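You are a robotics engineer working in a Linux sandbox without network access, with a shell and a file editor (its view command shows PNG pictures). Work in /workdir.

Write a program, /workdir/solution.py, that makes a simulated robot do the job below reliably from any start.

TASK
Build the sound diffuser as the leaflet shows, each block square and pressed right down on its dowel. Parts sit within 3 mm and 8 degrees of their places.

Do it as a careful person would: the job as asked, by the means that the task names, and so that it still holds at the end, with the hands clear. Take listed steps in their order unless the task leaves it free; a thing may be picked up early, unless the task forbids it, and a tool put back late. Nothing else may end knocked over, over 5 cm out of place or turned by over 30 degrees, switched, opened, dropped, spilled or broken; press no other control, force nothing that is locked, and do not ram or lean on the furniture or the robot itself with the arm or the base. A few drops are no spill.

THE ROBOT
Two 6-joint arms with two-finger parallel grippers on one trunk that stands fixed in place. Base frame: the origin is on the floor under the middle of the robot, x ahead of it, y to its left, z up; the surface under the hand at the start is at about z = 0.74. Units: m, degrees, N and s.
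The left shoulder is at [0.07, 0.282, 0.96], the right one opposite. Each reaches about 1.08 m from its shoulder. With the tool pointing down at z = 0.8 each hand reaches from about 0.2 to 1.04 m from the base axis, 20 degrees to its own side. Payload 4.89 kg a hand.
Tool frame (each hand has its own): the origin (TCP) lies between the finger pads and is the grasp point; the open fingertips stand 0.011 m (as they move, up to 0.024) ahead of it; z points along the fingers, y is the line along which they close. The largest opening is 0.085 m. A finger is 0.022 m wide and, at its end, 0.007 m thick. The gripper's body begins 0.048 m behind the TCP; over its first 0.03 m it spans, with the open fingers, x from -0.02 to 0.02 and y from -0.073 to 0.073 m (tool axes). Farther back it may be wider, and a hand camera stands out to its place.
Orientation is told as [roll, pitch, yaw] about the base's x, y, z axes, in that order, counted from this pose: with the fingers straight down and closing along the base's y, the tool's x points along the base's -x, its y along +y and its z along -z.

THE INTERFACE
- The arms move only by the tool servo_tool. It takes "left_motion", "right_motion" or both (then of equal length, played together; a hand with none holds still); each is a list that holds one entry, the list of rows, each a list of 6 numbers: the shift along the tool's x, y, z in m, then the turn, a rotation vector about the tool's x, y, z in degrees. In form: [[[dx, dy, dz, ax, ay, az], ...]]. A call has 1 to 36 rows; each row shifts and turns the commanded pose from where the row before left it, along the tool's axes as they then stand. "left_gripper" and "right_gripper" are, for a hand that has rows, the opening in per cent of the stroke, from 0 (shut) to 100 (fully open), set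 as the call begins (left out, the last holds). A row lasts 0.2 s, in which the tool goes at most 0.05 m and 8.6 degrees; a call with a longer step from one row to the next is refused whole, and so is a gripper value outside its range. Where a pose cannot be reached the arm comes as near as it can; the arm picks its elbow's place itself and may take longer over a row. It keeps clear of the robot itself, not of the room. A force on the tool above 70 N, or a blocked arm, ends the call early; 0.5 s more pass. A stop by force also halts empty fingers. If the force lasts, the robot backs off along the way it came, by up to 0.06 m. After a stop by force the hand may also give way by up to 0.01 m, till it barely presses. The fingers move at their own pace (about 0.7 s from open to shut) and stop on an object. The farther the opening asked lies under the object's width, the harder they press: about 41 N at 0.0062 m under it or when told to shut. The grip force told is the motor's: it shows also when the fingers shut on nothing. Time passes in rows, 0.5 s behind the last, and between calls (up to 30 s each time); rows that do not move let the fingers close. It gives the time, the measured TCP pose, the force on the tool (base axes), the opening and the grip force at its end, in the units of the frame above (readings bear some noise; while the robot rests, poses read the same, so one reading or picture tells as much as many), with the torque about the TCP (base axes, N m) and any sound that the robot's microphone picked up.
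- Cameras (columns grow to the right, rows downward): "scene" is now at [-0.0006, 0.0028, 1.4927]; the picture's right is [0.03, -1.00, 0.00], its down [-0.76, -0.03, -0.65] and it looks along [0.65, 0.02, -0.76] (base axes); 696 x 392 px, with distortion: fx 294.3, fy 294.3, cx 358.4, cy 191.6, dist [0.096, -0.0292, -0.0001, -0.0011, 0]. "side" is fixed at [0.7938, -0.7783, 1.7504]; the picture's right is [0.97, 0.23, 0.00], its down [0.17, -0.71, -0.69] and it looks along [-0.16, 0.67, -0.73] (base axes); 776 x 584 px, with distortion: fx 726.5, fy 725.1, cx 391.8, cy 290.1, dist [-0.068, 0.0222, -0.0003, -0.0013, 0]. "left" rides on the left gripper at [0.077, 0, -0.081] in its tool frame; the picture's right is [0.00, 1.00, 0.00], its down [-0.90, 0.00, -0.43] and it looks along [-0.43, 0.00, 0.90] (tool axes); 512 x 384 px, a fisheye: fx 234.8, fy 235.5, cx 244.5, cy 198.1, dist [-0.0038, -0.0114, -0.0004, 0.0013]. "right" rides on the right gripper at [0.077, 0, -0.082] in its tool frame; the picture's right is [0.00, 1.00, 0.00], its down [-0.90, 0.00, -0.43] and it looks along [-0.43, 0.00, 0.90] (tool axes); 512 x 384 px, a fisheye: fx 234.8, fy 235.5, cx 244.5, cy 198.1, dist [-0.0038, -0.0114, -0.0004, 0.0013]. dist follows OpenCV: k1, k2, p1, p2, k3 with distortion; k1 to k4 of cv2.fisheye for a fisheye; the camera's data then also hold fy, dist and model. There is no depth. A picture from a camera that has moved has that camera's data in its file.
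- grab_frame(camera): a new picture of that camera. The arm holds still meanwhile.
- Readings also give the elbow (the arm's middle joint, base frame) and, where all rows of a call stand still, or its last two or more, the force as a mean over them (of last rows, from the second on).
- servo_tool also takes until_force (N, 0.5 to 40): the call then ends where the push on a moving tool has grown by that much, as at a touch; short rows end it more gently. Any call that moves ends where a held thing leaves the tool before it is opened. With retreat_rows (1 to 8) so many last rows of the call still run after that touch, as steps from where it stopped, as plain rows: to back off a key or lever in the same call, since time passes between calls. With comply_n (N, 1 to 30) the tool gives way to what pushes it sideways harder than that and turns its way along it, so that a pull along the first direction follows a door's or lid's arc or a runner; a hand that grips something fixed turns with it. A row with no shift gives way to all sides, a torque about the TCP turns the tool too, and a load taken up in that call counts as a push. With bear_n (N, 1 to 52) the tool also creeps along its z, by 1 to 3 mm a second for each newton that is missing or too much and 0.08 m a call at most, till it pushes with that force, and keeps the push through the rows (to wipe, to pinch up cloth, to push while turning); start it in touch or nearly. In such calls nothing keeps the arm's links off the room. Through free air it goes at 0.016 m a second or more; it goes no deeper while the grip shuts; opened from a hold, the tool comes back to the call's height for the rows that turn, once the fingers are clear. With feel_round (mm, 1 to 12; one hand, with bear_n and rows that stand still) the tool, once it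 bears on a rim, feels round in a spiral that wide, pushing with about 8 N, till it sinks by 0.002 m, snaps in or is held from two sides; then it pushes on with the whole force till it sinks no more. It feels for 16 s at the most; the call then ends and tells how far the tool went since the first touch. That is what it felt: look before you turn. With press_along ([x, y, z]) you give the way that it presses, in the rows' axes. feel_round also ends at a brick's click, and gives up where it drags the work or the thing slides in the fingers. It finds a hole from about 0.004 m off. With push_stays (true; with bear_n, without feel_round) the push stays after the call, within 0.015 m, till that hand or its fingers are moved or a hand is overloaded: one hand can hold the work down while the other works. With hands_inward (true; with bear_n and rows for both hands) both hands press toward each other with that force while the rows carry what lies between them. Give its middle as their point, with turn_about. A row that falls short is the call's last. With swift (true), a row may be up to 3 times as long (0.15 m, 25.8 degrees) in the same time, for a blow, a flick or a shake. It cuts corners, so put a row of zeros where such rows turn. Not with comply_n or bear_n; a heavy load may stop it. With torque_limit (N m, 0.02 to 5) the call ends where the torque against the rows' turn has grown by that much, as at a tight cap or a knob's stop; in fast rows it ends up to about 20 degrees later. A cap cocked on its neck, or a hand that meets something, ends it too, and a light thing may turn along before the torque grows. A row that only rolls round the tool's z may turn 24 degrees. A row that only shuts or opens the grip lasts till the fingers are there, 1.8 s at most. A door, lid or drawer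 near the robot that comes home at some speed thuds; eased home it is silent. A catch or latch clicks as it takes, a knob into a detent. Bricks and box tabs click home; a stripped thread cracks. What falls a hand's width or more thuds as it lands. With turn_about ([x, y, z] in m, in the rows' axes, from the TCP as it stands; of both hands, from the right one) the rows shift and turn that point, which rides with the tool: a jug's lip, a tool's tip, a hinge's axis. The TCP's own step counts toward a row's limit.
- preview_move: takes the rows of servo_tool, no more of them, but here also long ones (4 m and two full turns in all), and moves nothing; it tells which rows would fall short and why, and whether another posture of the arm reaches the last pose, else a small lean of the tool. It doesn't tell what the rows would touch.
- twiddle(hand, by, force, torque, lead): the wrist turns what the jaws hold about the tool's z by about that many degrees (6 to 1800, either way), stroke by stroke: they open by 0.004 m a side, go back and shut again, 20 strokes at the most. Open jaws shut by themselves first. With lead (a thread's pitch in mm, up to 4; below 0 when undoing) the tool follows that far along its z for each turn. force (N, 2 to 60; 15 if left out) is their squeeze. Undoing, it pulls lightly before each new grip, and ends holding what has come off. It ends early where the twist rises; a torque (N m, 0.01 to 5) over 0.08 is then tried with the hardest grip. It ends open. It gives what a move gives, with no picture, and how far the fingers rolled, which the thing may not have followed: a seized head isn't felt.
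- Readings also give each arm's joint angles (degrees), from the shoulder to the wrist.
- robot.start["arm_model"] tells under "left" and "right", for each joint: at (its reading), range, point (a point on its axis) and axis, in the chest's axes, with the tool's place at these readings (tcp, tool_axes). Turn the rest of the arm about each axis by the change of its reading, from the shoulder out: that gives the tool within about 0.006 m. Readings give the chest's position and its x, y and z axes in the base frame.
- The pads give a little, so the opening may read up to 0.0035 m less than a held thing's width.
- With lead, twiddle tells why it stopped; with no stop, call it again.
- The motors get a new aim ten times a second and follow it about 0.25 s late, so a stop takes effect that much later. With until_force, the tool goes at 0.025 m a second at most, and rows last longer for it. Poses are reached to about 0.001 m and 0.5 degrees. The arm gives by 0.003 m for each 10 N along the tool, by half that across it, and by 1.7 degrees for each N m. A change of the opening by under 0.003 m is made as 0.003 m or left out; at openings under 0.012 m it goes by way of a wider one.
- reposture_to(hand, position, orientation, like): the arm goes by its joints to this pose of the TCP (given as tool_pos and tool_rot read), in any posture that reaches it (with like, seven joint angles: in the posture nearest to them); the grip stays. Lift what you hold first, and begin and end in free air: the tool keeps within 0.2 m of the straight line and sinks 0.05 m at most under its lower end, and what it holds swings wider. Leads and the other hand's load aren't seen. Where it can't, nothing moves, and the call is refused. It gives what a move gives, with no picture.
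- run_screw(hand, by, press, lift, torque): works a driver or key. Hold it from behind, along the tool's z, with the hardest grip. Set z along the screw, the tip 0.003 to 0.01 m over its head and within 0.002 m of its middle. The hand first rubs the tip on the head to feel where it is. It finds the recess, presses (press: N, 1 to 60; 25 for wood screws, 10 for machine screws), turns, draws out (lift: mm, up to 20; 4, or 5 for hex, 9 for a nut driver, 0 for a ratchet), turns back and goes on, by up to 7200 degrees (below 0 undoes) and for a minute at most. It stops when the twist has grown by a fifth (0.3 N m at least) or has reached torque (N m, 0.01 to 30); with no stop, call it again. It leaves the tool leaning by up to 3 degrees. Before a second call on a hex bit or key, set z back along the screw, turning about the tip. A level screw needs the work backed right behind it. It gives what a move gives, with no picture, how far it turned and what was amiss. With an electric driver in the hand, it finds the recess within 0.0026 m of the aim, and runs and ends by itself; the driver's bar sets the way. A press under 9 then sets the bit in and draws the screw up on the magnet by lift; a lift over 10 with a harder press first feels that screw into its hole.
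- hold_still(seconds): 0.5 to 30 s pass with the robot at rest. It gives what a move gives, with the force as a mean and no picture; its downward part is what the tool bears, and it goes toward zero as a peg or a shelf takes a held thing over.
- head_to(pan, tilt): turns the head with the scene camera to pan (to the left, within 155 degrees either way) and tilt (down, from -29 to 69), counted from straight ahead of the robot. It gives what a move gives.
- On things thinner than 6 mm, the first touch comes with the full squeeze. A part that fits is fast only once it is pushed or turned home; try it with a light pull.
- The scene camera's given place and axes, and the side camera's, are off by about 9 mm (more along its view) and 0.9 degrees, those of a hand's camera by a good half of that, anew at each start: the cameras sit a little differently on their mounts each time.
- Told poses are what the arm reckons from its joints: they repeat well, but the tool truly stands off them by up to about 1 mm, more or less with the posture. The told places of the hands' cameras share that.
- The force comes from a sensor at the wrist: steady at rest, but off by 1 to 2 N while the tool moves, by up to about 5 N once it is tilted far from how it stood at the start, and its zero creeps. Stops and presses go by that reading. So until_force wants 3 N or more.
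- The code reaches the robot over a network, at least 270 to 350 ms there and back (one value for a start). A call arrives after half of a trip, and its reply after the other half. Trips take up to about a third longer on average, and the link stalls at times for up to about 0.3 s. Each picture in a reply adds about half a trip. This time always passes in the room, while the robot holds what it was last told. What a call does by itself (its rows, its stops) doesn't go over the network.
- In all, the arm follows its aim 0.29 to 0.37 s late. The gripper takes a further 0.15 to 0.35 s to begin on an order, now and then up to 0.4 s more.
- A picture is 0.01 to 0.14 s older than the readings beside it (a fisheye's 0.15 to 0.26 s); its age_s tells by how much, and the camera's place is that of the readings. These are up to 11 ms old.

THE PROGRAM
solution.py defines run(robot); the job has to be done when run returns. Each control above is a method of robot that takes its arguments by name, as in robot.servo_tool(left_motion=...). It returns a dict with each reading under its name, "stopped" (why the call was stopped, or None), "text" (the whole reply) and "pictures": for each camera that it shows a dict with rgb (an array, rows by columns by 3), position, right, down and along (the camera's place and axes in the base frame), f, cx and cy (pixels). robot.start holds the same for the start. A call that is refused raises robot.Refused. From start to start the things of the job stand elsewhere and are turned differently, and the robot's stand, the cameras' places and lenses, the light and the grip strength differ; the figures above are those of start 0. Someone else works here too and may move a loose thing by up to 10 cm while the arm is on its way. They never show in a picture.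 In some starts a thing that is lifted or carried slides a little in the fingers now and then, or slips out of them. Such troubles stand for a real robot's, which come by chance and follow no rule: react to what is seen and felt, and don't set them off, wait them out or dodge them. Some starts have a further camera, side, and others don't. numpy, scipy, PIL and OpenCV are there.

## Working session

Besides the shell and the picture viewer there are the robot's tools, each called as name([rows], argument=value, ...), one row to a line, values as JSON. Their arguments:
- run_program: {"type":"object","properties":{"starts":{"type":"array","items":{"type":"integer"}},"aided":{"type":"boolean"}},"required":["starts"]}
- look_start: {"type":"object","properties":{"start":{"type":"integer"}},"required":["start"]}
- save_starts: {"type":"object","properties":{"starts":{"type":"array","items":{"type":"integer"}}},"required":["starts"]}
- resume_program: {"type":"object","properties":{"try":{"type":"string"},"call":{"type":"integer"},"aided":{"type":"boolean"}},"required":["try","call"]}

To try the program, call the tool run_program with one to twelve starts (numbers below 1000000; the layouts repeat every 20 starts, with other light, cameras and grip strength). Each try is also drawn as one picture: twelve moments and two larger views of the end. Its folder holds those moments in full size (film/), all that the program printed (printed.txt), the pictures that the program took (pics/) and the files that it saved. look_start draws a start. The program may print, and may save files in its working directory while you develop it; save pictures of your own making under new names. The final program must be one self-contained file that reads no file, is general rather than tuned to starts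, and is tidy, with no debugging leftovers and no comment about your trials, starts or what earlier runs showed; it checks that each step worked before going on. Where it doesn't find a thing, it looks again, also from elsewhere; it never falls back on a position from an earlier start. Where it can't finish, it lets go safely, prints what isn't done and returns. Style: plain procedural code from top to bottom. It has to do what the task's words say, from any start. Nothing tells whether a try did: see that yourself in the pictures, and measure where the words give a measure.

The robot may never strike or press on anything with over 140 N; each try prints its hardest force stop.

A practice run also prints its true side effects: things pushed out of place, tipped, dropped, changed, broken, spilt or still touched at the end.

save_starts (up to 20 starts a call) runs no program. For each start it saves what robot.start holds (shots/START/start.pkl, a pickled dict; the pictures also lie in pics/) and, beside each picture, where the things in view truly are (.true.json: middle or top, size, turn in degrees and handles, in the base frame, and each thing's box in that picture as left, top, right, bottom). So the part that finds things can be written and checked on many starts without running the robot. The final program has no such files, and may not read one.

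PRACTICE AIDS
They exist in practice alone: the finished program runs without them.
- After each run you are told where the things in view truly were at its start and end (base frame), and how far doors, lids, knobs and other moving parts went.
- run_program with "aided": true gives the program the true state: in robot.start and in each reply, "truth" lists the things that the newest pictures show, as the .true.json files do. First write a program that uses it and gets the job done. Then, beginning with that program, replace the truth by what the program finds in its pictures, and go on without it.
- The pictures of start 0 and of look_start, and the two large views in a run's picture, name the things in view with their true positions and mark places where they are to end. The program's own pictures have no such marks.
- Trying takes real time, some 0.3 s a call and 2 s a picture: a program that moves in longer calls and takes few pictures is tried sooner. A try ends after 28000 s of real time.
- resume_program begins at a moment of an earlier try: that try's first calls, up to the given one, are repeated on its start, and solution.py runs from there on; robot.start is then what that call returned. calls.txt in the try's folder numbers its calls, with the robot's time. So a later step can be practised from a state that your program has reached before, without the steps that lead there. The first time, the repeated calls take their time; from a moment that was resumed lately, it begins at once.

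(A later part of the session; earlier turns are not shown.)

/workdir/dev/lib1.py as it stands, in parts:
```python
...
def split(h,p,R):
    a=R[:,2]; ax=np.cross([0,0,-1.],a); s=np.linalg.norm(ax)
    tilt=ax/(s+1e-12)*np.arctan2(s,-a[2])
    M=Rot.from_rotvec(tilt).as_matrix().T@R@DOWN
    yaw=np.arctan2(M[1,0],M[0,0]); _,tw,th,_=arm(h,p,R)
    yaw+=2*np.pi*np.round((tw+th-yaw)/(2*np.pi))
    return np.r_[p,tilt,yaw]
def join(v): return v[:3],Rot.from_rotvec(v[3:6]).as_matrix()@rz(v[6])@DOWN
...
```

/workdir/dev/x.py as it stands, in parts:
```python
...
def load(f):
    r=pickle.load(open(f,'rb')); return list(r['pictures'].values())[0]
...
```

run_program(starts=[1302,2403,3507,4608,5709,6813,7918,8004,9106,10210,11315,12419])

```text
start 1302: the program ran to its end; ended at 980 s after 430 calls; force stops 0; side effects: none; picture: runs/017_start1302/film.png
truly, at the start (base frame, m): yellow diffuser block middle [0.622, 0.326, 0.755], turned -89.0 degrees; yellow diffuser block middle [0.557, 0.079, 0.755], turned -60.0 degrees; yellow diffuser block middle [0.636, 0.476, 0.755], turned 114.0 degrees; orange diffuser block middle [0.748, 0.443, 0.767], turned -95.0 degrees; orange diffuser block middle [0.715, -0.011, 0.759], turned 89.0 degrees; orange diffuser block middle [0.566, 0.456, 0.759], turned 96.0 degrees; orange diffuser block middle [0.644, -0.079, 0.759], turned -92.0 degrees; teal diffuser block middle [0.798, 0.521, 0.78], turned -120.0 degrees; teal diffuser block middle [0.791, -0.147, 0.78], turned -105.0 degrees; teal diffuser block middle [0.725, 0.337, 0.78], turned -99.0 degrees; teal diffuser block middle [0.724, 0.055, 0.759], turned 174.0 degrees; grey diffuser block middle [0.787, 0.308, 0.792], turned -79.0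 degrees; grey diffuser block middle [0.809, 0.078, 0.792], turned -103.0 degrees; grey diffuser block middle [0.81, 0.408, 0.792], turned -104.0 degrees; grey diffuser block middle [0.821, -0.028, 0.792], turned -88.0 degrees; preamp valve middle [0.665, -0.392, 0.775], turned -90.0 degrees
truly, at the end (base frame, m): yellow diffuser block middle [0.737, 0.13, 0.767], turned -90.0 degrees; yellow diffuser block middle [0.657, 0.21, 0.767], turned 0.0 degrees; yellow diffuser block middle [0.697, 0.25, 0.767], turned 90.0 degrees; orange diffuser block middle [0.777, 0.17, 0.78], turned -90.0 degrees; orange diffuser block middle [0.697, 0.13, 0.78], turned 90.0 degrees; orange diffuser block middle [0.657, 0.25, 0.78], turned 90.0 degrees; orange diffuser block middle [0.737, 0.21, 0.78], turned 90.0 degrees; teal diffuser block middle [0.737, 0.17, 0.792], turned 180.0 degrees; teal diffuser block middle [0.697, 0.21, 0.792], turned 180.0 degrees; teal diffuser block middle [0.777, 0.25, 0.792], turned -180.0 degrees; teal diffuser block middle [0.657, 0.13, 0.792], turned 90.0 degrees; grey diffuser block middle [0.737, 0.25, 0.805], turned 0.0 degrees; grey diffuser block middle [0.778, 0.21, 0.805], turned -90.0 degrees; grey diffuser block middle [0.777, 0.13, 0.805], turned -90.0 degrees; grey diffuser block middle [0.658, 0.17, 0.805], turned 180.0 degrees; preamp valve middle [0.665, -0.392, 0.775], turned -90.0 degrees
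Looking again: one of the orange blocks isn't where it was.
All fifteen blocks are pressed home.

start 2403: the program ran to its end; ended at 845 s after 389 calls; force stops 0; side effects: none; picture: runs/017_start2403/film.png
truly, at the start (base frame, m): yellow diffuser block middle [0.609, 0.319, 0.755], turned -118.0 degrees; yellow diffuser block middle [0.693, -0.059, 0.755], turned 168.0 degrees; yellow diffuser block middle [0.67, 0.42, 0.755], turned -101.0 degrees; orange diffuser block middle [0.801, 0.438, 0.767], turned -98.0 degrees; orange diffuser block middle [0.767, -0.045, 0.767], turned -56.0 degrees; orange diffuser block middle [0.869, 0.492, 0.759], turned 11.0 degrees; orange diffuser block middle [0.661, -0.119, 0.767], turned -95.0 degrees; teal diffuser block middle [0.917, 0.426, 0.78], turned -90.0 degrees; teal diffuser block middle [0.896, -0.132, 0.759], turned -144.0 degrees; teal diffuser block middle [0.755, 0.349, 0.78], turned -97.0 degrees; teal diffuser block middle [0.701, 0.075, 0.78], turned -121.0 degrees; grey diffuser block middle [0.886, 0.354, 0.792], turned -75.0 degrees; grey diffuser block middle [0.839, 0.057, 0.759], turned 8.0 degrees; grey diffuser block middle [0.816, 0.343, 0.792], turned -83.0 degrees; grey diffuser block middle [0.856, -0.02, 0.792], turned -84.0 degrees; preamp valve middle [0.715, -0.392, 0.775], turned -90.0 degrees
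truly, at the end (base frame, m): yellow diffuser block middle [0.747, 0.25, 0.767], turned -90.0 degrees; yellow diffuser block middle [0.707, 0.21, 0.767], turned 180.0 degrees; yellow diffuser block middle [0.787, 0.13, 0.767], turned -90.0 degrees; orange diffuser block middle [0.827, 0.17, 0.78], turned -90.0 degrees; orange diffuser block middle [0.747, 0.13, 0.78], turned 0.0 degrees; orange diffuser block middle [0.707, 0.25, 0.78], turned 90.0 degrees; orange diffuser block middle [0.787, 0.21, 0.78], turned -90.0 degrees; teal diffuser block middle [0.747, 0.21, 0.792], turned 180.0 degrees; teal diffuser block middle [0.708, 0.13, 0.792], turned 90.0 degrees; teal diffuser block middle [0.827, 0.25, 0.792], turned -90.0 degrees; teal diffuser block middle [0.787, 0.17, 0.792], turned -90.0 degrees; grey diffuser block middle [0.827, 0.13, 0.805], turned -90.0 degrees; grey diffuser block middle [0.707, 0.17, 0.805], turned 90.0 degrees; grey diffuser block middle [0.827, 0.21, 0.805], turned -90.0 degrees; grey diffuser block middle [0.787, 0.25, 0.805], turned -180.0 degrees; preamp valve middle [0.715, -0.392, 0.775], turned -90.0 degrees
Looking again: one of the orange blocks isn't where it was.
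All fifteen blocks are pressed home.

start 3507: the program ran to its end; ended at 1173 s after 504 calls; force stops 0; side effects: none; picture: runs/017_start3507/film.png
truly, at the start (base frame, m): yellow diffuser block middle [0.578, 0.22, 0.755], turned -69.0 degrees; yellow diffuser block middle [0.508, 0.016, 0.755], turned 17.0 degrees; yellow diffuser block middle [0.561, 0.343, 0.755], turned -125.0 degrees; orange diffuser block middle [0.651, 0.305, 0.767], turned -112.0 degrees; orange diffuser block middle [0.494, -0.103, 0.759], turned -83.0 degrees; orange diffuser block middle [0.592, 0.408, 0.767], turned -82.0 degrees; orange diffuser block middle [0.67, -0.166, 0.759], turned 157.0 degrees; teal diffuser block middle [0.73, 0.404, 0.759], turned -139.0 degrees; teal diffuser block middle [0.801, -0.238, 0.759], turned 52.0 degrees; teal diffuser block middle [0.639, 0.239, 0.78], turned -88.0 degrees; teal diffuser block middle [0.646, -0.088, 0.78], turned -81.0 degrees; grey diffuser block middle [0.717, 0.202, 0.792], turned -13.0 degrees; grey diffuser block middle [0.735, -0.039, 0.759], turned -24.0 degrees; grey diffuser block middle [0.719, 0.3, 0.792], turned -107.0 degrees; grey diffuser block middle [0.752, -0.126, 0.792], turned -66.0 degrees; diffuser leaflet middle [0.913, 0.074, 0.873], turned -89.0 degrees
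truly, at the end (base frame, m): yellow diffuser block middle [0.687, 0.03, 0.767], turned -180.0 degrees; yellow diffuser block middle [0.647, 0.15, 0.767], turned 90.0 degrees; yellow diffuser block middle [0.607, 0.11, 0.767], turned -180.0 degrees; orange diffuser block middle [0.607, 0.15, 0.78], turned 180.0 degrees; orange diffuser block middle [0.647, 0.03, 0.78], turned 90.0 degrees; orange diffuser block middle [0.727, 0.07, 0.78], turned 180.0 degrees; orange diffuser block middle [0.687, 0.11, 0.78], turned 180.0 degrees; teal diffuser block middle [0.647, 0.11, 0.792], turned 90.0 degrees; teal diffuser block middle [0.607, 0.03, 0.792], turned 90.0 degrees; teal diffuser block middle [0.727, 0.15, 0.792], turned 180.0 degrees; teal diffuser block middle [0.687, 0.07, 0.792], turned -90.0 degrees; grey diffuser block middle [0.728, 0.03, 0.805], turned -90.0 degrees; grey diffuser block middle [0.608, 0.07, 0.805], turned 90.0 degrees; grey diffuser block middle [0.728, 0.11, 0.805], turned -90.0 degrees; grey diffuser block middle [0.687, 0.15, 0.805], turned -90.0 degrees; preamp valve middle [0.615, -0.492, 0.775], turned -90.0 degrees
Looking again: a block slipped out of the fingers.
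Looking again: a block slipped out of the fingers.
All fifteen blocks are pressed home.

start 4608: the program ran to its end; ended at 1019 s after 450 calls; force stops 0; side effects: none; picture: runs/017_start4608/film.png
truly, at the start (base frame, m): yellow diffuser block middle [0.451, 0.115, 0.755], turned -72.0 degrees; yellow diffuser block middle [0.499, -0.002, 0.755], turned -57.0 degrees; yellow diffuser block middle [0.492, 0.245, 0.755], turned -99.0 degrees; orange diffuser block middle [0.658, 0.317, 0.767], turned -87.0 degrees; orange diffuser block middle [0.556, -0.142, 0.767], turned -126.0 degrees; orange diffuser block middle [0.797, 0.48, 0.759], turned 132.0 degrees; orange diffuser block middle [0.64, -0.197, 0.759], turned -105.0 degrees; teal diffuser block middle [0.768, 0.332, 0.759], turned -33.0 degrees; teal diffuser block middle [0.738, -0.268, 0.759], turned -4.0 degrees; teal diffuser block middle [0.67, 0.259, 0.78], turned -79.0 degrees; teal diffuser block middle [0.641, -0.032, 0.761], turned -105.0 degrees; grey diffuser block middle [0.733, 0.244, 0.792], turned -116.0 degrees; grey diffuser block middle [0.735, -0.076, 0.792], turned -83.0 degrees; grey diffuser block middle [0.657, 0.379, 0.792], turned -87.0 degrees; grey diffuser block middle [0.738, -0.141, 0.792], turned -96.0 degrees; diffuser leaflet middle [0.888, 0.051, 0.873], turned -85.0 degrees
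truly, at the end (base frame, m): yellow diffuser block middle [0.607, 0.11, 0.767], turned -90.0 degrees; yellow diffuser block middle [0.647, 0.15, 0.767], turned 0.0 degrees; yellow diffuser block middle [0.687, 0.03, 0.767], turned -90.0 degrees; orange diffuser block middle [0.687, 0.11, 0.78], turned 180.0 degrees; orange diffuser block middle [0.727, 0.07, 0.779], turned -90.0 degrees; orange diffuser block middle [0.607, 0.15, 0.78], turned 90.0 degrees; orange diffuser block middle [0.647, 0.03, 0.779], turned 90.0 degrees; teal diffuser block middle [0.687, 0.07, 0.792], turned 90.0 degrees; teal diffuser block middle [0.647, 0.11, 0.792], turned 90.0 degrees; teal diffuser block middle [0.727, 0.15, 0.792], turned -90.0 degrees; teal diffuser block middle [0.607, 0.03, 0.792], turned 91.0 degrees; grey diffuser block middle [0.727, 0.03, 0.804], turned -90.0 degrees; grey diffuser block middle [0.607, 0.07, 0.805], turned -90.0 degrees; grey diffuser block middle [0.727, 0.11, 0.805], turned -90.0 degrees; grey diffuser block middle [0.687, 0.15, 0.804], turned -90.0 degrees; preamp valve middle [0.615, -0.492, 0.775], turned -90.0 degrees
Looking again: the fingers didn't close on the block's faces.
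All fifteen blocks are pressed home.

start 5709: the program ran to its end; ended at 1002 s after 436 calls; force stops 0; side effects: none; picture: runs/017_start5709/film.png
truly, at the start (base frame, m): yellow diffuser block middle [0.465, 0.121, 0.755], turned 114.0 degrees; yellow diffuser block middle [0.489, -0.004, 0.755], turned -86.0 degrees; yellow diffuser block middle [0.465, 0.287, 0.755], turned -83.0 degrees; orange diffuser block middle [0.583, 0.314, 0.767], turned -95.0 degrees; orange diffuser block middle [0.612, -0.183, 0.767], turned -103.0 degrees; orange diffuser block middle [0.589, 0.433, 0.767], turned -65.0 degrees; orange diffuser block middle [0.641, -0.303, 0.759], turned -105.0 degrees; teal diffuser block middle [0.68, 0.427, 0.759], turned -34.0 degrees; teal diffuser block middle [0.694, -0.228, 0.78], turned -75.0 degrees; teal diffuser block middle [0.568, 0.257, 0.78], turned -85.0 degrees; teal diffuser block middle [0.601, -0.07, 0.78], turned -72.0 degrees; grey diffuser block middle [0.679, 0.251, 0.792], turned -89.0 degrees; grey diffuser block middle [0.68, -0.055, 0.792], turned -95.0 degrees; grey diffuser block middle [0.686, 0.318, 0.792], turned -94.0 degrees; grey diffuser block middle [0.743, -0.149, 0.759], turned -165.0 degrees; diffuser leaflet middle [0.852, 0.131, 0.873], turned -83.0 degrees
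truly, at the end (base frame, m): yellow diffuser block middle [0.557, 0.11, 0.767], turned 90.0 degrees; yellow diffuser block middle [0.597, 0.15, 0.767], turned -90.0 degrees; yellow diffuser block middle [0.637, 0.03, 0.767], turned -90.0 degrees; orange diffuser block middle [0.637, 0.11, 0.78], turned 0.0 degrees; orange diffuser block middle [0.677, 0.07, 0.78], turned -90.0 degrees; orange diffuser block middle [0.597, 0.03, 0.78], turned -90.0 degrees; orange diffuser block middle [0.557, 0.15, 0.78], turned 90.0 degrees; teal diffuser block middle [0.557, 0.03, 0.792], turned 90.0 degrees; teal diffuser block middle [0.597, 0.11, 0.792], turned -91.0 degrees; teal diffuser block middle [0.677, 0.15, 0.792], turned -90.0 degrees; teal diffuser block middle [0.637, 0.07, 0.792], turned -90.0 degrees; grey diffuser block middle [0.677, 0.11, 0.805], turned -90.0 degrees; grey diffuser block middle [0.637, 0.15, 0.805], turned 0.0 degrees; grey diffuser block middle [0.677, 0.03, 0.805], turned -90.0 degrees; grey diffuser block middle [0.557, 0.07, 0.805], turned 90.0 degrees; preamp valve middle [0.565, -0.492, 0.775], turned -90.0 degrees
Looking again: a block slipped out of the fingers.
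Looking again: a block slipped out of the fingers.
All fifteen blocks are pressed home.

start 6813: the program ran to its end; ended at 1540 s after 664 calls; force stops 0; side effects: none; picture: runs/017_start6813/film.png
truly, at the start (base frame, m): yellow diffuser block middle [0.534, 0.252, 0.755], turned 60.0 degrees; yellow diffuser block middle [0.531, -0.053, 0.755], turned -114.0 degrees; yellow diffuser block middle [0.602, 0.307, 0.755], turned -81.0 degrees; orange diffuser block middle [0.678, 0.321, 0.767], turned -92.0 degrees; orange diffuser block middle [0.754, -0.178, 0.759], turned 87.0 degrees; orange diffuser block middle [0.573, 0.428, 0.759], turned 87.0 degrees; orange diffuser block middle [0.683, -0.33, 0.759], turned 143.0 degrees; teal diffuser block middle [0.785, 0.372, 0.759], turned 90.0 degrees; teal diffuser block middle [0.815, -0.204, 0.78], turned -99.0 degrees; teal diffuser block middle [0.65, 0.245, 0.78], turned -89.0 degrees; teal diffuser block middle [0.54, 0.032, 0.78], turned -99.0 degrees; grey diffuser block middle [0.785, 0.184, 0.792], turned -86.0 degrees; grey diffuser block middle [0.743, -0.021, 0.759], turned -1.0 degrees; grey diffuser block middle [0.742, 0.27, 0.792], turned -113.0 degrees; grey diffuser block middle [0.691, -0.135, 0.792], turned -95.0 degrees; filter capacitor middle [0.677, -0.492, 0.783], turned -90.0 degrees
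truly, at the end (base frame, m): yellow diffuser block middle [0.607, 0.11, 0.767], turned 0.0 degrees; yellow diffuser block middle [0.687, 0.03, 0.767], turned 90.0 degrees; yellow diffuser block middle [0.647, 0.15, 0.767], turned -90.0 degrees; orange diffuser block middle [0.727, 0.07, 0.78], turned 180.0 degrees; orange diffuser block middle [0.607, 0.15, 0.779], turned 90.0 degrees; orange diffuser block middle [0.687, 0.11, 0.78], turned 90.0 degrees; orange diffuser block middle [0.647, 0.03, 0.78], turned 90.0 degrees; teal diffuser block middle [0.647, 0.11, 0.792], turned 90.0 degrees; teal diffuser block middle [0.607, 0.03, 0.792], turned -90.0 degrees; teal diffuser block middle [0.727, 0.15, 0.792], turned -90.0 degrees; teal diffuser block middle [0.687, 0.07, 0.792], turned -90.0 degrees; grey diffuser block middle [0.727, 0.11, 0.805], turned -90.0 degrees; grey diffuser block middle [0.607, 0.07, 0.805], turned -180.0 degrees; grey diffuser block middle [0.727, 0.03, 0.805], turned -90.0 degrees; grey diffuser block middle [0.687, 0.15, 0.805], turned -90.0 degrees; preamp valve middle [0.615, -0.492, 0.775], turned -90.0 degrees
Looking again: a block slipped out of the fingers.
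Looking again: a block slipped out of the fingers.
Looking again: one of the yellow blocks doesn't look as it should.
Looking again: a block slipped out of the fingers.
Looking again: a block slipped out of the fingers.
All fifteen blocks are pressed home.

start 7918: the program ran to its end; ended at 1222 s after 522 calls; force stops 0; side effects: none; picture: runs/017_start7918/film.png
truly, at the start (base frame, m): yellow diffuser block middle [0.518, 0.151, 0.755], turned -116.0 degrees; yellow diffuser block middle [0.551, -0.073, 0.755], turned -85.0 degrees; yellow diffuser block middle [0.512, 0.313, 0.755], turned -108.0 degrees; orange diffuser block middle [0.657, 0.305, 0.767], turned -86.0 degrees; orange diffuser block middle [0.656, -0.136, 0.767], turned -87.0 degrees; orange diffuser block middle [0.588, 0.396, 0.759], turned 142.0 degrees; orange diffuser block middle [0.652, -0.248, 0.759], turned 83.0 degrees; teal diffuser block middle [0.808, 0.417, 0.759], turned 86.0 degrees; teal diffuser block middle [0.732, -0.206, 0.759], turned -176.0 degrees; teal diffuser block middle [0.634, 0.22, 0.759], turned -137.0 degrees; teal diffuser block middle [0.638, -0.076, 0.759], turned 95.0 degrees; grey diffuser block middle [0.729, 0.22, 0.792], turned -91.0 degrees; grey diffuser block middle [0.708, -0.031, 0.792], turned -125.0 degrees; grey diffuser block middle [0.741, 0.31, 0.792], turned -85.0 degrees; grey diffuser block middle [0.739, -0.117, 0.792], turned -94.0 degrees; power valve middle [0.743, -0.492, 0.792], turned -90.0 degrees
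truly, at the end (base frame, m): yellow diffuser block middle [0.687, 0.03, 0.767], turned -90.0 degrees; yellow diffuser block middle [0.607, 0.11, 0.767], turned -90.0 degrees; yellow diffuser block middle [0.647, 0.15, 0.767], turned -90.0 degrees; orange diffuser block middle [0.727, 0.07, 0.78], turned -90.0 degrees; orange diffuser block middle [0.607, 0.15, 0.78], turned 0.0 degrees; orange diffuser block middle [0.687, 0.11, 0.78], turned 90.0 degrees; orange diffuser block middle [0.647, 0.03, 0.78], turned 90.0 degrees; teal diffuser block middle [0.647, 0.11, 0.792], turned 90.0 degrees; teal diffuser block middle [0.607, 0.03, 0.792], turned 90.0 degrees; teal diffuser block middle [0.727, 0.15, 0.792], turned -180.0 degrees; teal diffuser block middle [0.687, 0.07, 0.792], turned 90.0 degrees; grey diffuser block middle [0.687, 0.15, 0.805], turned -90.0 degrees; grey diffuser block middle [0.727, 0.11, 0.805], turned -90.0 degrees; grey diffuser block middle [0.727, 0.03, 0.805], turned -90.0 degrees; grey diffuser block middle [0.607, 0.07, 0.805], turned -90.0 degrees; preamp valve middle [0.615, -0.492, 0.775], turned -90.0 degrees
Looking again: a block slipped out of the fingers.
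Looking again: a block slipped out of the fingers.
All fifteen blocks are pressed home.

start 8004: the program ran to its end; ended at 1603 s after 704 calls; force stops 0; side effects: none; picture: runs/017_start8004/film.png
truly, at the start (base frame, m): yellow diffuser block middle [0.501, 0.169, 0.755], turned -104.0 degrees; yellow diffuser block middle [0.504, 0.036, 0.755], turned 48.0 degrees; yellow diffuser block middle [0.577, 0.238, 0.755], turned -98.0 degrees; orange diffuser block middle [0.705, 0.346, 0.767], turned -94.0 degrees; orange diffuser block middle [0.598, -0.16, 0.759], turned 87.0 degrees; orange diffuser block middle [0.652, 0.491, 0.759], turned -26.0 degrees; orange diffuser block middle [0.584, -0.256, 0.759], turned -20.0 degrees; teal diffuser block middle [0.851, 0.431, 0.759], turned -159.0 degrees; teal diffuser block middle [0.892, -0.218, 0.78], turned -64.0 degrees; teal diffuser block middle [0.685, 0.231, 0.759], turned -137.0 degrees; teal diffuser block middle [0.703, -0.069, 0.759], turned 137.0 degrees; grey diffuser block middle [0.766, 0.235, 0.792], turned -85.0 degrees; grey diffuser block middle [0.821, -0.061, 0.792], turned -89.0 degrees; grey diffuser block middle [0.82, 0.327, 0.792], turned -93.0 degrees; grey diffuser block middle [0.794, -0.127, 0.792], turned -94.0 degrees
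truly, at the end (base frame, m): yellow diffuser block middle [0.737, 0.03, 0.767], turned -180.0 degrees; yellow diffuser block middle [0.657, 0.11, 0.767], turned 90.0 degrees; yellow diffuser block middle [0.697, 0.15, 0.767], turned -90.0 degrees; orange diffuser block middle [0.777, 0.07, 0.779], turned -90.0 degrees; orange diffuser block middle [0.697, 0.03, 0.779], turned 90.0 degrees; orange diffuser block middle [0.657, 0.15, 0.779], turned 90.0 degrees; orange diffuser block middle [0.737, 0.11, 0.779], turned 90.0 degrees; teal diffuser block middle [0.657, 0.03, 0.792], turned -90.0 degrees; teal diffuser block middle [0.697, 0.11, 0.792], turned -90.0 degrees; teal diffuser block middle [0.737, 0.07, 0.792], turned 90.0 degrees; teal diffuser block middle [0.777, 0.15, 0.792], turned 89.0 degrees; grey diffuser block middle [0.777, 0.03, 0.805], turned -90.0 degrees; grey diffuser block middle [0.737, 0.15, 0.805], turned -90.0 degrees; grey diffuser block middle [0.777, 0.11, 0.805], turned -90.0 degrees; grey diffuser block middle [0.657, 0.07, 0.805], turned -180.0 degrees; preamp valve middle [0.665, -0.492, 0.775], turned -90.0 degrees
Looking again: a block slipped out of the fingers.
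Looking again: a block slipped out of the fingers.
Looking again: one of the yellow blocks doesn't look as it should.
Looking again: the table wasn't felt.
Looking again: a block slipped out of the fingers.
All fifteen blocks are pressed home.

start 9106: the program ran to its end; ended at 1401 s after 610 calls; force stops 0; side effects: none; picture: runs/017_start9106/film.png
truly, at the start (base frame, m): yellow diffuser block middle [0.569, 0.214, 0.755], turned -177.0 degrees; yellow diffuser block middle [0.515, 0.06, 0.755], turned -118.0 degrees; yellow diffuser block middle [0.644, 0.309, 0.755], turned -60.0 degrees; orange diffuser block middle [0.707, 0.319, 0.767], turned -97.0 degrees; orange diffuser block middle [0.635, -0.132, 0.759], turned -97.0 degrees; orange diffuser block middle [0.743, 0.402, 0.759], turned -57.0 degrees; orange diffuser block middle [0.707, -0.219, 0.759], turned -73.0 degrees; teal diffuser block middle [0.855, 0.422, 0.759], turned -154.0 degrees; teal diffuser block middle [0.816, -0.2, 0.78], turned -81.0 degrees; teal diffuser block middle [0.573, 0.13, 0.78], turned -16.0 degrees; teal diffuser block middle [0.815, -0.019, 0.78], turned -80.0 degrees; grey diffuser block middle [0.781, 0.225, 0.759], turned 150.0 degrees; grey diffuser block middle [0.816, -0.079, 0.792], turned -93.0 degrees; grey diffuser block middle [0.771, 0.325, 0.792], turned -95.0 degrees; grey diffuser block middle [0.807, -0.137, 0.792], turned -81.0 degrees
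truly, at the end (base frame, m): yellow diffuser block middle [0.697, 0.15, 0.767], turned -90.0 degrees; yellow diffuser block middle [0.657, 0.11, 0.767], turned -180.0 degrees; yellow diffuser block middle [0.737, 0.03, 0.767], turned -90.0 degrees; orange diffuser block middle [0.777, 0.07, 0.78], turned -90.0 degrees; orange diffuser block middle [0.737, 0.11, 0.78], turned 90.0 degrees; orange diffuser block middle [0.657, 0.15, 0.78], turned 90.0 degrees; orange diffuser block middle [0.697, 0.03, 0.779], turned 90.0 degrees; teal diffuser block middle [0.697, 0.11, 0.792], turned -180.0 degrees; teal diffuser block middle [0.657, 0.03, 0.792], turned 0.0 degrees; teal diffuser block middle [0.777, 0.15, 0.792], turned 0.0 degrees; teal diffuser block middle [0.737, 0.07, 0.792], turned 0.0 degrees; grey diffuser block middle [0.738, 0.15, 0.805], turned 90.0 degrees; grey diffuser block middle [0.777, 0.03, 0.805], turned -90.0 degrees; grey diffuser block middle [0.777, 0.11, 0.805], turned -180.0 degrees; grey diffuser block middle [0.657, 0.07, 0.805], turned 180.0 degrees; preamp valve middle [0.665, -0.492, 0.775], turned -90.0 degrees
Looking again: one of the orange blocks doesn't look as it should.
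Looking again: a block slipped out of the fingers.
Looking again: a block slipped out of the fingers.
Looking again: a block slipped out of the fingers.
Looking again: a block slipped out of the fingers.
All fifteen blocks are pressed home.

start 10210: the program ran to its end; ended at 1147 s after 493 calls; force stops 0; side effects: none; picture: runs/017_start10210/film.png
truly, at the start (base frame, m): yellow diffuser block middle [0.535, 0.17, 0.755], turned -60.0 degrees; yellow diffuser block middle [0.598, -0.026, 0.755], turned -127.0 degrees; yellow diffuser block middle [0.497, 0.328, 0.755], turned -85.0 degrees; orange diffuser block middle [0.703, 0.401, 0.767], turned -94.0 degrees; orange diffuser block middle [0.699, -0.107, 0.767], turned -122.0 degrees; orange diffuser block middle [0.605, 0.513, 0.759], turned 114.0 degrees; orange diffuser block middle [0.63, -0.223, 0.759], turned -51.0 degrees; teal diffuser block middle [0.838, 0.465, 0.759], turned -172.0 degrees; teal diffuser block middle [0.846, -0.171, 0.759], turned 137.0 degrees; teal diffuser block middle [0.701, 0.308, 0.78], turned -92.0 degrees; teal diffuser block middle [0.704, -0.017, 0.78], turned -99.0 degrees; grey diffuser block middle [0.78, 0.276, 0.759], turned 28.0 degrees; grey diffuser block middle [0.788, 0.021, 0.759], turned -9.0 degrees; grey diffuser block middle [0.768, 0.368, 0.792], turned -109.0 degrees; grey diffuser block middle [0.824, -0.078, 0.792], turned -93.0 degrees; preamp valve middle [0.665, -0.442, 0.775], turned -90.0 degrees
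truly, at the end (base frame, m): yellow diffuser block middle [0.657, 0.16, 0.767], turned -90.0 degrees; yellow diffuser block middle [0.697, 0.2, 0.767], turned -90.0 degrees; yellow diffuser block middle [0.737, 0.08, 0.767], turned -180.0 degrees; orange diffuser block middle [0.737, 0.16, 0.779], turned -90.0 degrees; orange diffuser block middle [0.777, 0.12, 0.779], turned -90.0 degrees; orange diffuser block middle [0.657, 0.2, 0.78], turned 90.0 degrees; orange diffuser block middle [0.697, 0.08, 0.779], turned 90.0 degrees; teal diffuser block middle [0.697, 0.16, 0.792], turned 90.0 degrees; teal diffuser block middle [0.657, 0.08, 0.792], turned 90.0 degrees; teal diffuser block middle [0.777, 0.2, 0.792], turned -90.0 degrees; teal diffuser block middle [0.737, 0.12, 0.792], turned -90.0 degrees; grey diffuser block middle [0.657, 0.12, 0.805], turned 90.0 degrees; grey diffuser block middle [0.737, 0.2, 0.804], turned 90.0 degrees; grey diffuser block middle [0.777, 0.16, 0.805], turned -90.0 degrees; grey diffuser block middle [0.777, 0.08, 0.804], turned 180.0 degrees; preamp valve middle [0.665, -0.442, 0.775], turned -90.0 degrees
Looking again: one of the grey blocks isn't where it was.
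All fifteen blocks are pressed home.

start 11315: the program ran to its end; ended at 1328 s after 603 calls; force stops 0; side effects: none; picture: runs/017_start11315/film.png
truly, at the start (base frame, m): yellow diffuser block middle [0.576, 0.174, 0.755], turned -98.0 degrees; yellow diffuser block middle [0.62, -0.069, 0.755], turned 44.0 degrees; yellow diffuser block middle [0.688, 0.231, 0.755], turned -52.0 degrees; orange diffuser block middle [0.752, 0.317, 0.767], turned -74.0 degrees; orange diffuser block middle [0.726, -0.163, 0.767], turned -118.0 degrees; orange diffuser block middle [0.659, 0.416, 0.767], turned -106.0 degrees; orange diffuser block middle [0.769, -0.307, 0.759], turned 106.0 degrees; teal diffuser block middle [0.914, 0.375, 0.759], turned -100.0 degrees; teal diffuser block middle [0.925, -0.224, 0.759], turned -56.0 degrees; teal diffuser block middle [0.758, 0.244, 0.78], turned -84.0 degrees; teal diffuser block middle [0.728, -0.051, 0.759], turned 36.0 degrees; grey diffuser block middle [0.829, 0.223, 0.759], turned 27.0 degrees; grey diffuser block middle [0.82, -0.047, 0.759], turned -160.0 degrees; grey diffuser block middle [0.846, 0.315, 0.792], turned -75.0 degrees; grey diffuser block middle [0.84, -0.133, 0.792], turned -101.0 degrees; preamp valve middle [0.715, -0.492, 0.775], turned -90.0 degrees
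truly, at the end (base frame, m): yellow diffuser block middle [0.787, 0.03, 0.767], turned -90.0 degrees; yellow diffuser block middle [0.747, 0.15, 0.767], turned 90.0 degrees; yellow diffuser block middle [0.707, 0.11, 0.767], turned -90.0 degrees; orange diffuser block middle [0.787, 0.11, 0.78], turned 0.0 degrees; orange diffuser block middle [0.827, 0.07, 0.779], turned -90.0 degrees; orange diffuser block middle [0.747, 0.03, 0.78], turned 0.0 degrees; orange diffuser block middle [0.707, 0.15, 0.779], turned -180.0 degrees; teal diffuser block middle [0.787, 0.07, 0.792], turned 90.0 degrees; teal diffuser block middle [0.707, 0.03, 0.792], turned 90.0 degrees; teal diffuser block middle [0.827, 0.15, 0.792], turned -89.0 degrees; teal diffuser block middle [0.747, 0.11, 0.792], turned 90.0 degrees; grey diffuser block middle [0.827, 0.03, 0.805], turned 90.0 degrees; grey diffuser block middle [0.787, 0.15, 0.805], turned 90.0 degrees; grey diffuser block middle [0.827, 0.11, 0.805], turned -90.0 degrees; grey diffuser block middle [0.707, 0.07, 0.805], turned -180.0 degrees; preamp valve middle [0.715, -0.492, 0.775], turned -90.0 degrees
Looking again: a block slipped out of the fingers.
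Looking again: a block slipped out of the fingers.
Looking again: a block slipped out of the fingers.
Looking again: one of the teal blocks isn't where it was.
All fifteen blocks are pressed home.

start 12419: the program ran to its end; ended at 908 s after 406 calls; force stops 0; side effects: none; picture: runs/017_start12419/film.png
truly, at the start (base frame, m): yellow diffuser block middle [0.448, 0.302, 0.755], turned -101.0 degrees; yellow diffuser block middle [0.474, 0.039, 0.755], turned 159.0 degrees; yellow diffuser block middle [0.447, 0.43, 0.755], turned -118.0 degrees; orange diffuser block middle [0.616, 0.448, 0.767], turned -121.0 degrees; orange diffuser block middle [0.577, -0.026, 0.767], turned -112.0 degrees; orange diffuser block middle [0.619, 0.537, 0.759], turned 43.0 degrees; orange diffuser block middle [0.581, -0.089, 0.767], turned -96.0 degrees; teal diffuser block middle [0.757, 0.493, 0.78], turned -83.0 degrees; teal diffuser block middle [0.748, -0.088, 0.759], turned -154.0 degrees; teal diffuser block middle [0.598, 0.347, 0.78], turned -82.0 degrees; teal diffuser block middle [0.486, 0.125, 0.78], turned -76.0 degrees; grey diffuser block middle [0.681, 0.345, 0.792], turned -118.0 degrees; grey diffuser block middle [0.691, 0.055, 0.759], turned -24.0 degrees; grey diffuser block middle [0.72, 0.422, 0.792], turned -115.0 degrees; grey diffuser block middle [0.668, -0.029, 0.792], turned -103.0 degrees; diffuser leaflet middle [0.867, 0.178, 0.873], turned -92.0 degrees
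truly, at the end (base frame, m): yellow diffuser block middle [0.597, 0.25, 0.767], turned -90.0 degrees; yellow diffuser block middle [0.637, 0.13, 0.767], turned 179.0 degrees; yellow diffuser block middle [0.557, 0.21, 0.767], turned -180.0 degrees; orange diffuser block middle [0.677, 0.17, 0.779], turned 180.0 degrees; orange diffuser block middle [0.597, 0.13, 0.779], turned -90.0 degrees; orange diffuser block middle [0.557, 0.25, 0.779], turned 90.0 degrees; orange diffuser block middle [0.637, 0.21, 0.78], turned 0.0 degrees; teal diffuser block middle [0.637, 0.17, 0.792], turned -90.0 degrees; teal diffuser block middle [0.557, 0.13, 0.792], turned 90.0 degrees; teal diffuser block middle [0.677, 0.25, 0.792], turned -90.0 degrees; teal diffuser block middle [0.597, 0.21, 0.792], turned -90.0 degrees; grey diffuser block middle [0.677, 0.13, 0.805], turned -90.0 degrees; grey diffuser block middle [0.637, 0.25, 0.805], turned 90.0 degrees; grey diffuser block middle [0.557, 0.17, 0.805], turned 89.0 degrees; grey diffuser block middle [0.677, 0.21, 0.805], turned -90.0 degrees; preamp valve middle [0.565, -0.392, 0.775], turned -90.0 degrees
Looking again: a block slipped out of the fingers.
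All fifteen blocks are pressed home.
```

View /workdir/runs/017_start8004/film.png

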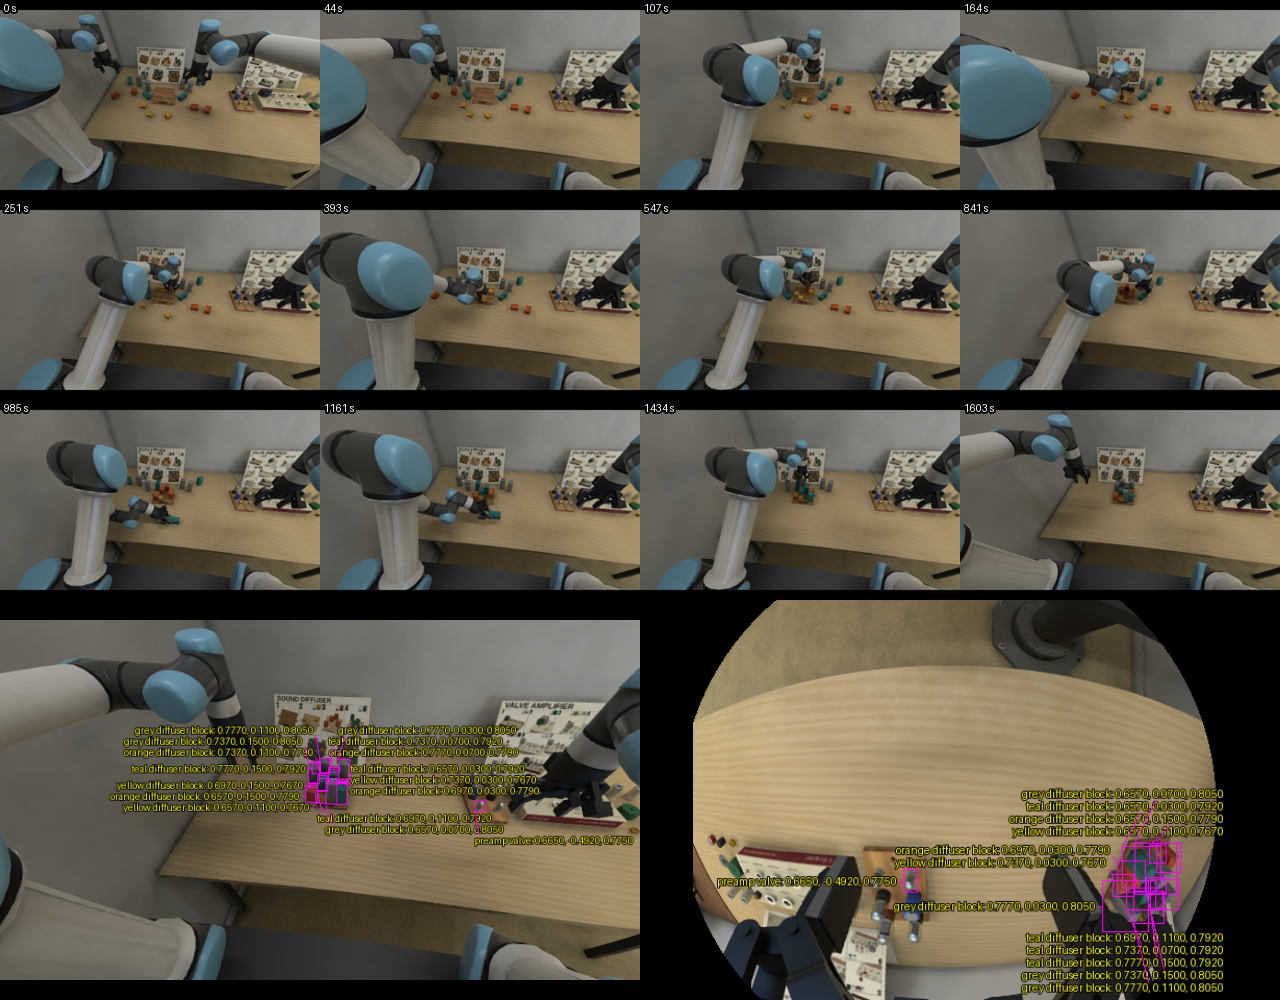

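```bash
cd /workdir; cmp solution.py runs/017_start8004/solution.py && echo same; python - <<'E'
import glob,json
fs=sorted(glob.glob('runs/017_start8004/pics/*.json'))
print(' | '.join('%s %s'%(f.split('/')[-1][:-5].replace('_left','L').replace('_right','R'),','.join('%.2f'%x for x in json.load(open(f))['position'])) for f in fs[18:] if 'true' not in f)[:4200])
E
```

```text
same
041R 0.70,-0.22,1.06 | 044R 0.50,-0.17,1.08 | 048L 0.42,0.19,0.91 | 060L 0.68,0.09,1.17 | 063L 0.70,0.34,1.05 | 065L 0.50,0.31,1.08 | 068L 0.52,0.01,1.08 | 072R 0.64,0.09,1.10 | 074R 0.79,-0.20,1.09 | 076R 0.70,-0.22,1.06 | 079R 0.50,-0.17,1.08 | 083L 0.71,0.08,0.99 | 085L 0.58,0.20,0.96 | 088L 0.49,0.08,0.96 | 090L 0.58,-0.05,0.96 | 092L 0.63,-0.04,0.97 | 095L 0.63,0.19,0.97 | 098L 0.56,0.09,0.93 | 106L 0.41,-0.02,0.91 | 113L 0.34,-0.06,0.91 | 121L 0.66,0.03,0.90 | 130L 0.50,0.25,0.91 | 138L 0.62,0.15,0.90 | 147L 0.44,0.09,0.90 | 157L 0.68,0.09,1.17 | 159L 0.70,0.34,1.05 | 161L 0.50,0.31,1.08 | 164L 0.52,0.01,1.08 | 167R 0.64,0.09,1.10 | 169R 0.79,-0.20,1.09 | 171R 0.70,-0.22,1.06 | 174R 0.50,-0.17,1.08 | 179L 0.69,0.10,1.00 | 181L 0.58,0.21,0.97 | 183L 0.49,0.08,0.96 | 185L 0.58,-0.04,0.97 | 187L 0.64,-0.04,0.98 | 190L 0.64,0.21,0.98 | 192L 0.60,0.17,0.93 | 200L 0.47,0.07,0.89 | 207L 0.47,-0.04,0.94 | 214L 0.52,0.16,0.82 | 217L 0.52,0.16,0.79 | 222L 0.44,0.03,0.91 | 226L 0.68,0.09,1.17 | 228L 0.70,0.34,1.05 | 231L 0.50,0.31,1.08 | 233L 0.52,0.01,1.08 | 236R 0.63,0.09,1.10 | 238R 0.79,-0.20,1.09 | 240R 0.70,-0.22,1.06 | 242R 0.50,-0.17,1.08 | 246L 0.44,0.04,0.91 | 253L 0.58,0.11,0.91 | 262L 0.63,0.35,0.93 | 269L 0.70,0.07,0.94 | 278L 0.51,-0.23,0.91 | 285L 0.46,0.07,0.89 | 292L 0.47,0.14,0.91 | 294L 0.47,-0.04,0.94 | 301L 0.51,0.16,0.84 | 308L 0.44,0.04,0.93 | 315L 0.66,0.11,0.97 | 324L 0.60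,-0.08,0.91 | 331L 0.46,0.07,0.89 | 337L 0.46,0.14,0.91 | 340L 0.46,-0.15,0.91 | 342L 0.46,0.03,0.94 | 349L 0.52,0.16,0.84 | 355L 0.44,0.04,0.93 | 363L 0.62,0.03,0.94 | 371L 0.63,0.47,0.94 | 379L 0.46,-0.00,0.92 | 385L 0.46,0.14,0.91 | 387L 0.46,-0.04,0.94 | 394L 0.52,0.16,0.84 | 401L 0.44,0.04,0.93 | 408L 0.58,0.15,0.94 | 416L 0.64,-0.02,0.91 | 424L 0.46,0.07,0.89 | 430L 0.46,0.15,0.91 | 432L 0.46,-0.16,0.91 | 434L 0.46,0.05,0.94 | 442L 0.52,0.16,0.87 | 448L 0.44,0.04,0.96 | 455L 0.70,0.15,0.99 | 464L 0.63,0.18,0.92 | 471L 0.47,0.07,0.89 | 478L 0.46,-0.16,0.91 | 480L 0.47,0.05,0.94 | 488L 0.52,0.16,0.87 | 494L 0.44,0.04,0.96 | 501L 0.66,0.07,0.99 | 512R 0.82,-0.25,0.96 | 519R 0.39,-0.01,0.93 | 526L 0.39,-0.01,0.96 | 533L 0.62,0.11,1.01 | 543L 0.79,0.38,0.91 | 550L 0.46,0.07,0.89 | 556L 0.46,-0.16,0.91 | 558L 0.46,0.05,0.94 | 566L 0.51,0.16,0.87 | 570L 0.46,0.16,0.87 | 574L 0.51,0.21,0.87 | 581L 0.68,0.09,1.17 | 583L 0.70,0.34,1.05 | 586L 0.50,0.31,1.08 | 588L 0.52,0.01,1.08 | 591R 0.64,0.09,1.10 | 593R 0.79,-0.20,1.09 | 595R 0.70,-0.22,1.06 | 597R 0.50,-0.17,1.08 | 600L 0.51,0.12,0.92 | 609L 0.68,0.09,1.17 | 611L 0.70,0.34,1.05 | 613L 0.50,0.31,1.08 | 616L 0.52,0.01,1.08 | 620R 0.64,0.09,1.10 | 622R 0.79,-0.20,1.09 | 624R 0.70,-0.22,1.06 | 626R 0.50,-0.17,1.08 | 629L 0.54,0.07,0.91 | 636L 0.51,0.07,0.89 | 642L 0.51,-0.06,0.94 | 651L 0.52,0.26,0.87 | 657L 0.44,0.14,0.96 | 664L 0.58,0.03,0.99 | 672L 0.74,0.33,0.98 | 679L 0.70,0.11,1.04 | 688L 0.69,0.23,0.98 | 695L 0.70,0.03,1.04 | 703L 0.82,0.03,0.96 | 710L 0.47,0.08,0.94 | 716L 0.39,-0.01,0.98 | 724L 0.66,0.15,1.06 | 735L 0.70,-0.12,0.97 | 743L 0.46,0.08,0.94 | 749L 0.39,-0.01,0.98 | 756L 0.58,0.07,1.04
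```

```bash
cd /workdir; python - <<'E'
import cv2,numpy as np
ims=[]
for n in (200,207,214,217,222,558,566,570,574,600):
    im=cv2.imread(f'runs/017_start8004/pics/{n}_left.png')[60:340,110:390]; im=np.uint8(np.clip(im*1.3,0,255)).copy(); cv2.putText(im,str(n),(4,18),0,.6,(0,0,255),2); ims.append(im)
cv2.imwrite('dev/a.png',np.vstack([np.hstack(ims[:5]),np.hstack(ims[5:])]))
E
```

```text
(no output)
```

View /workdir/dev/a.png

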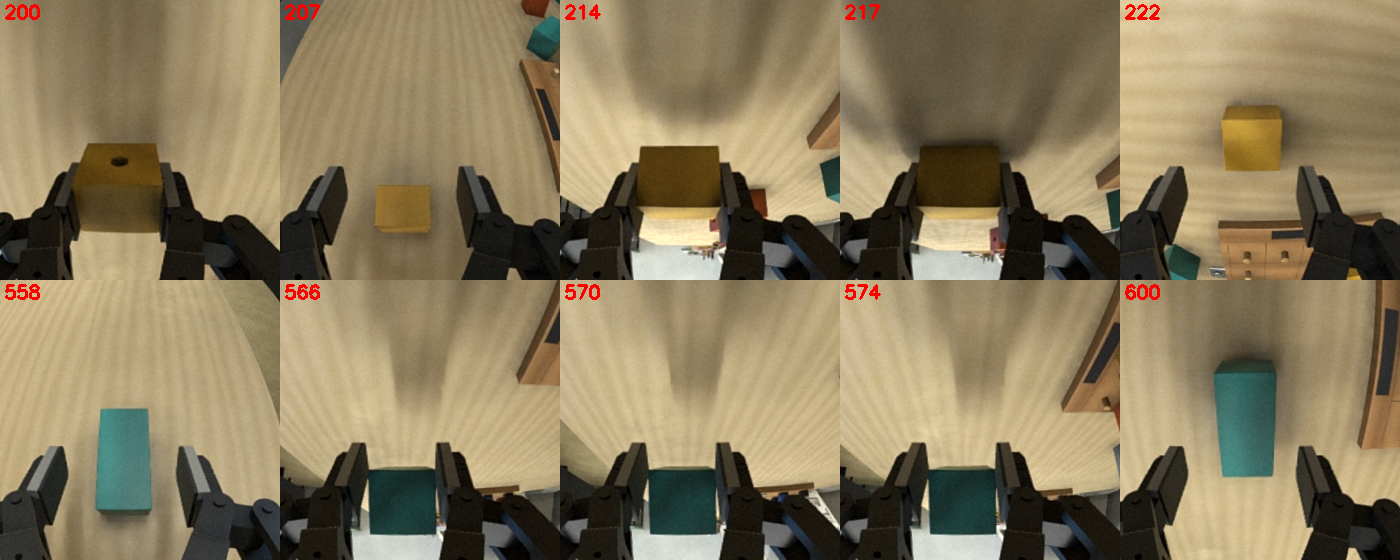

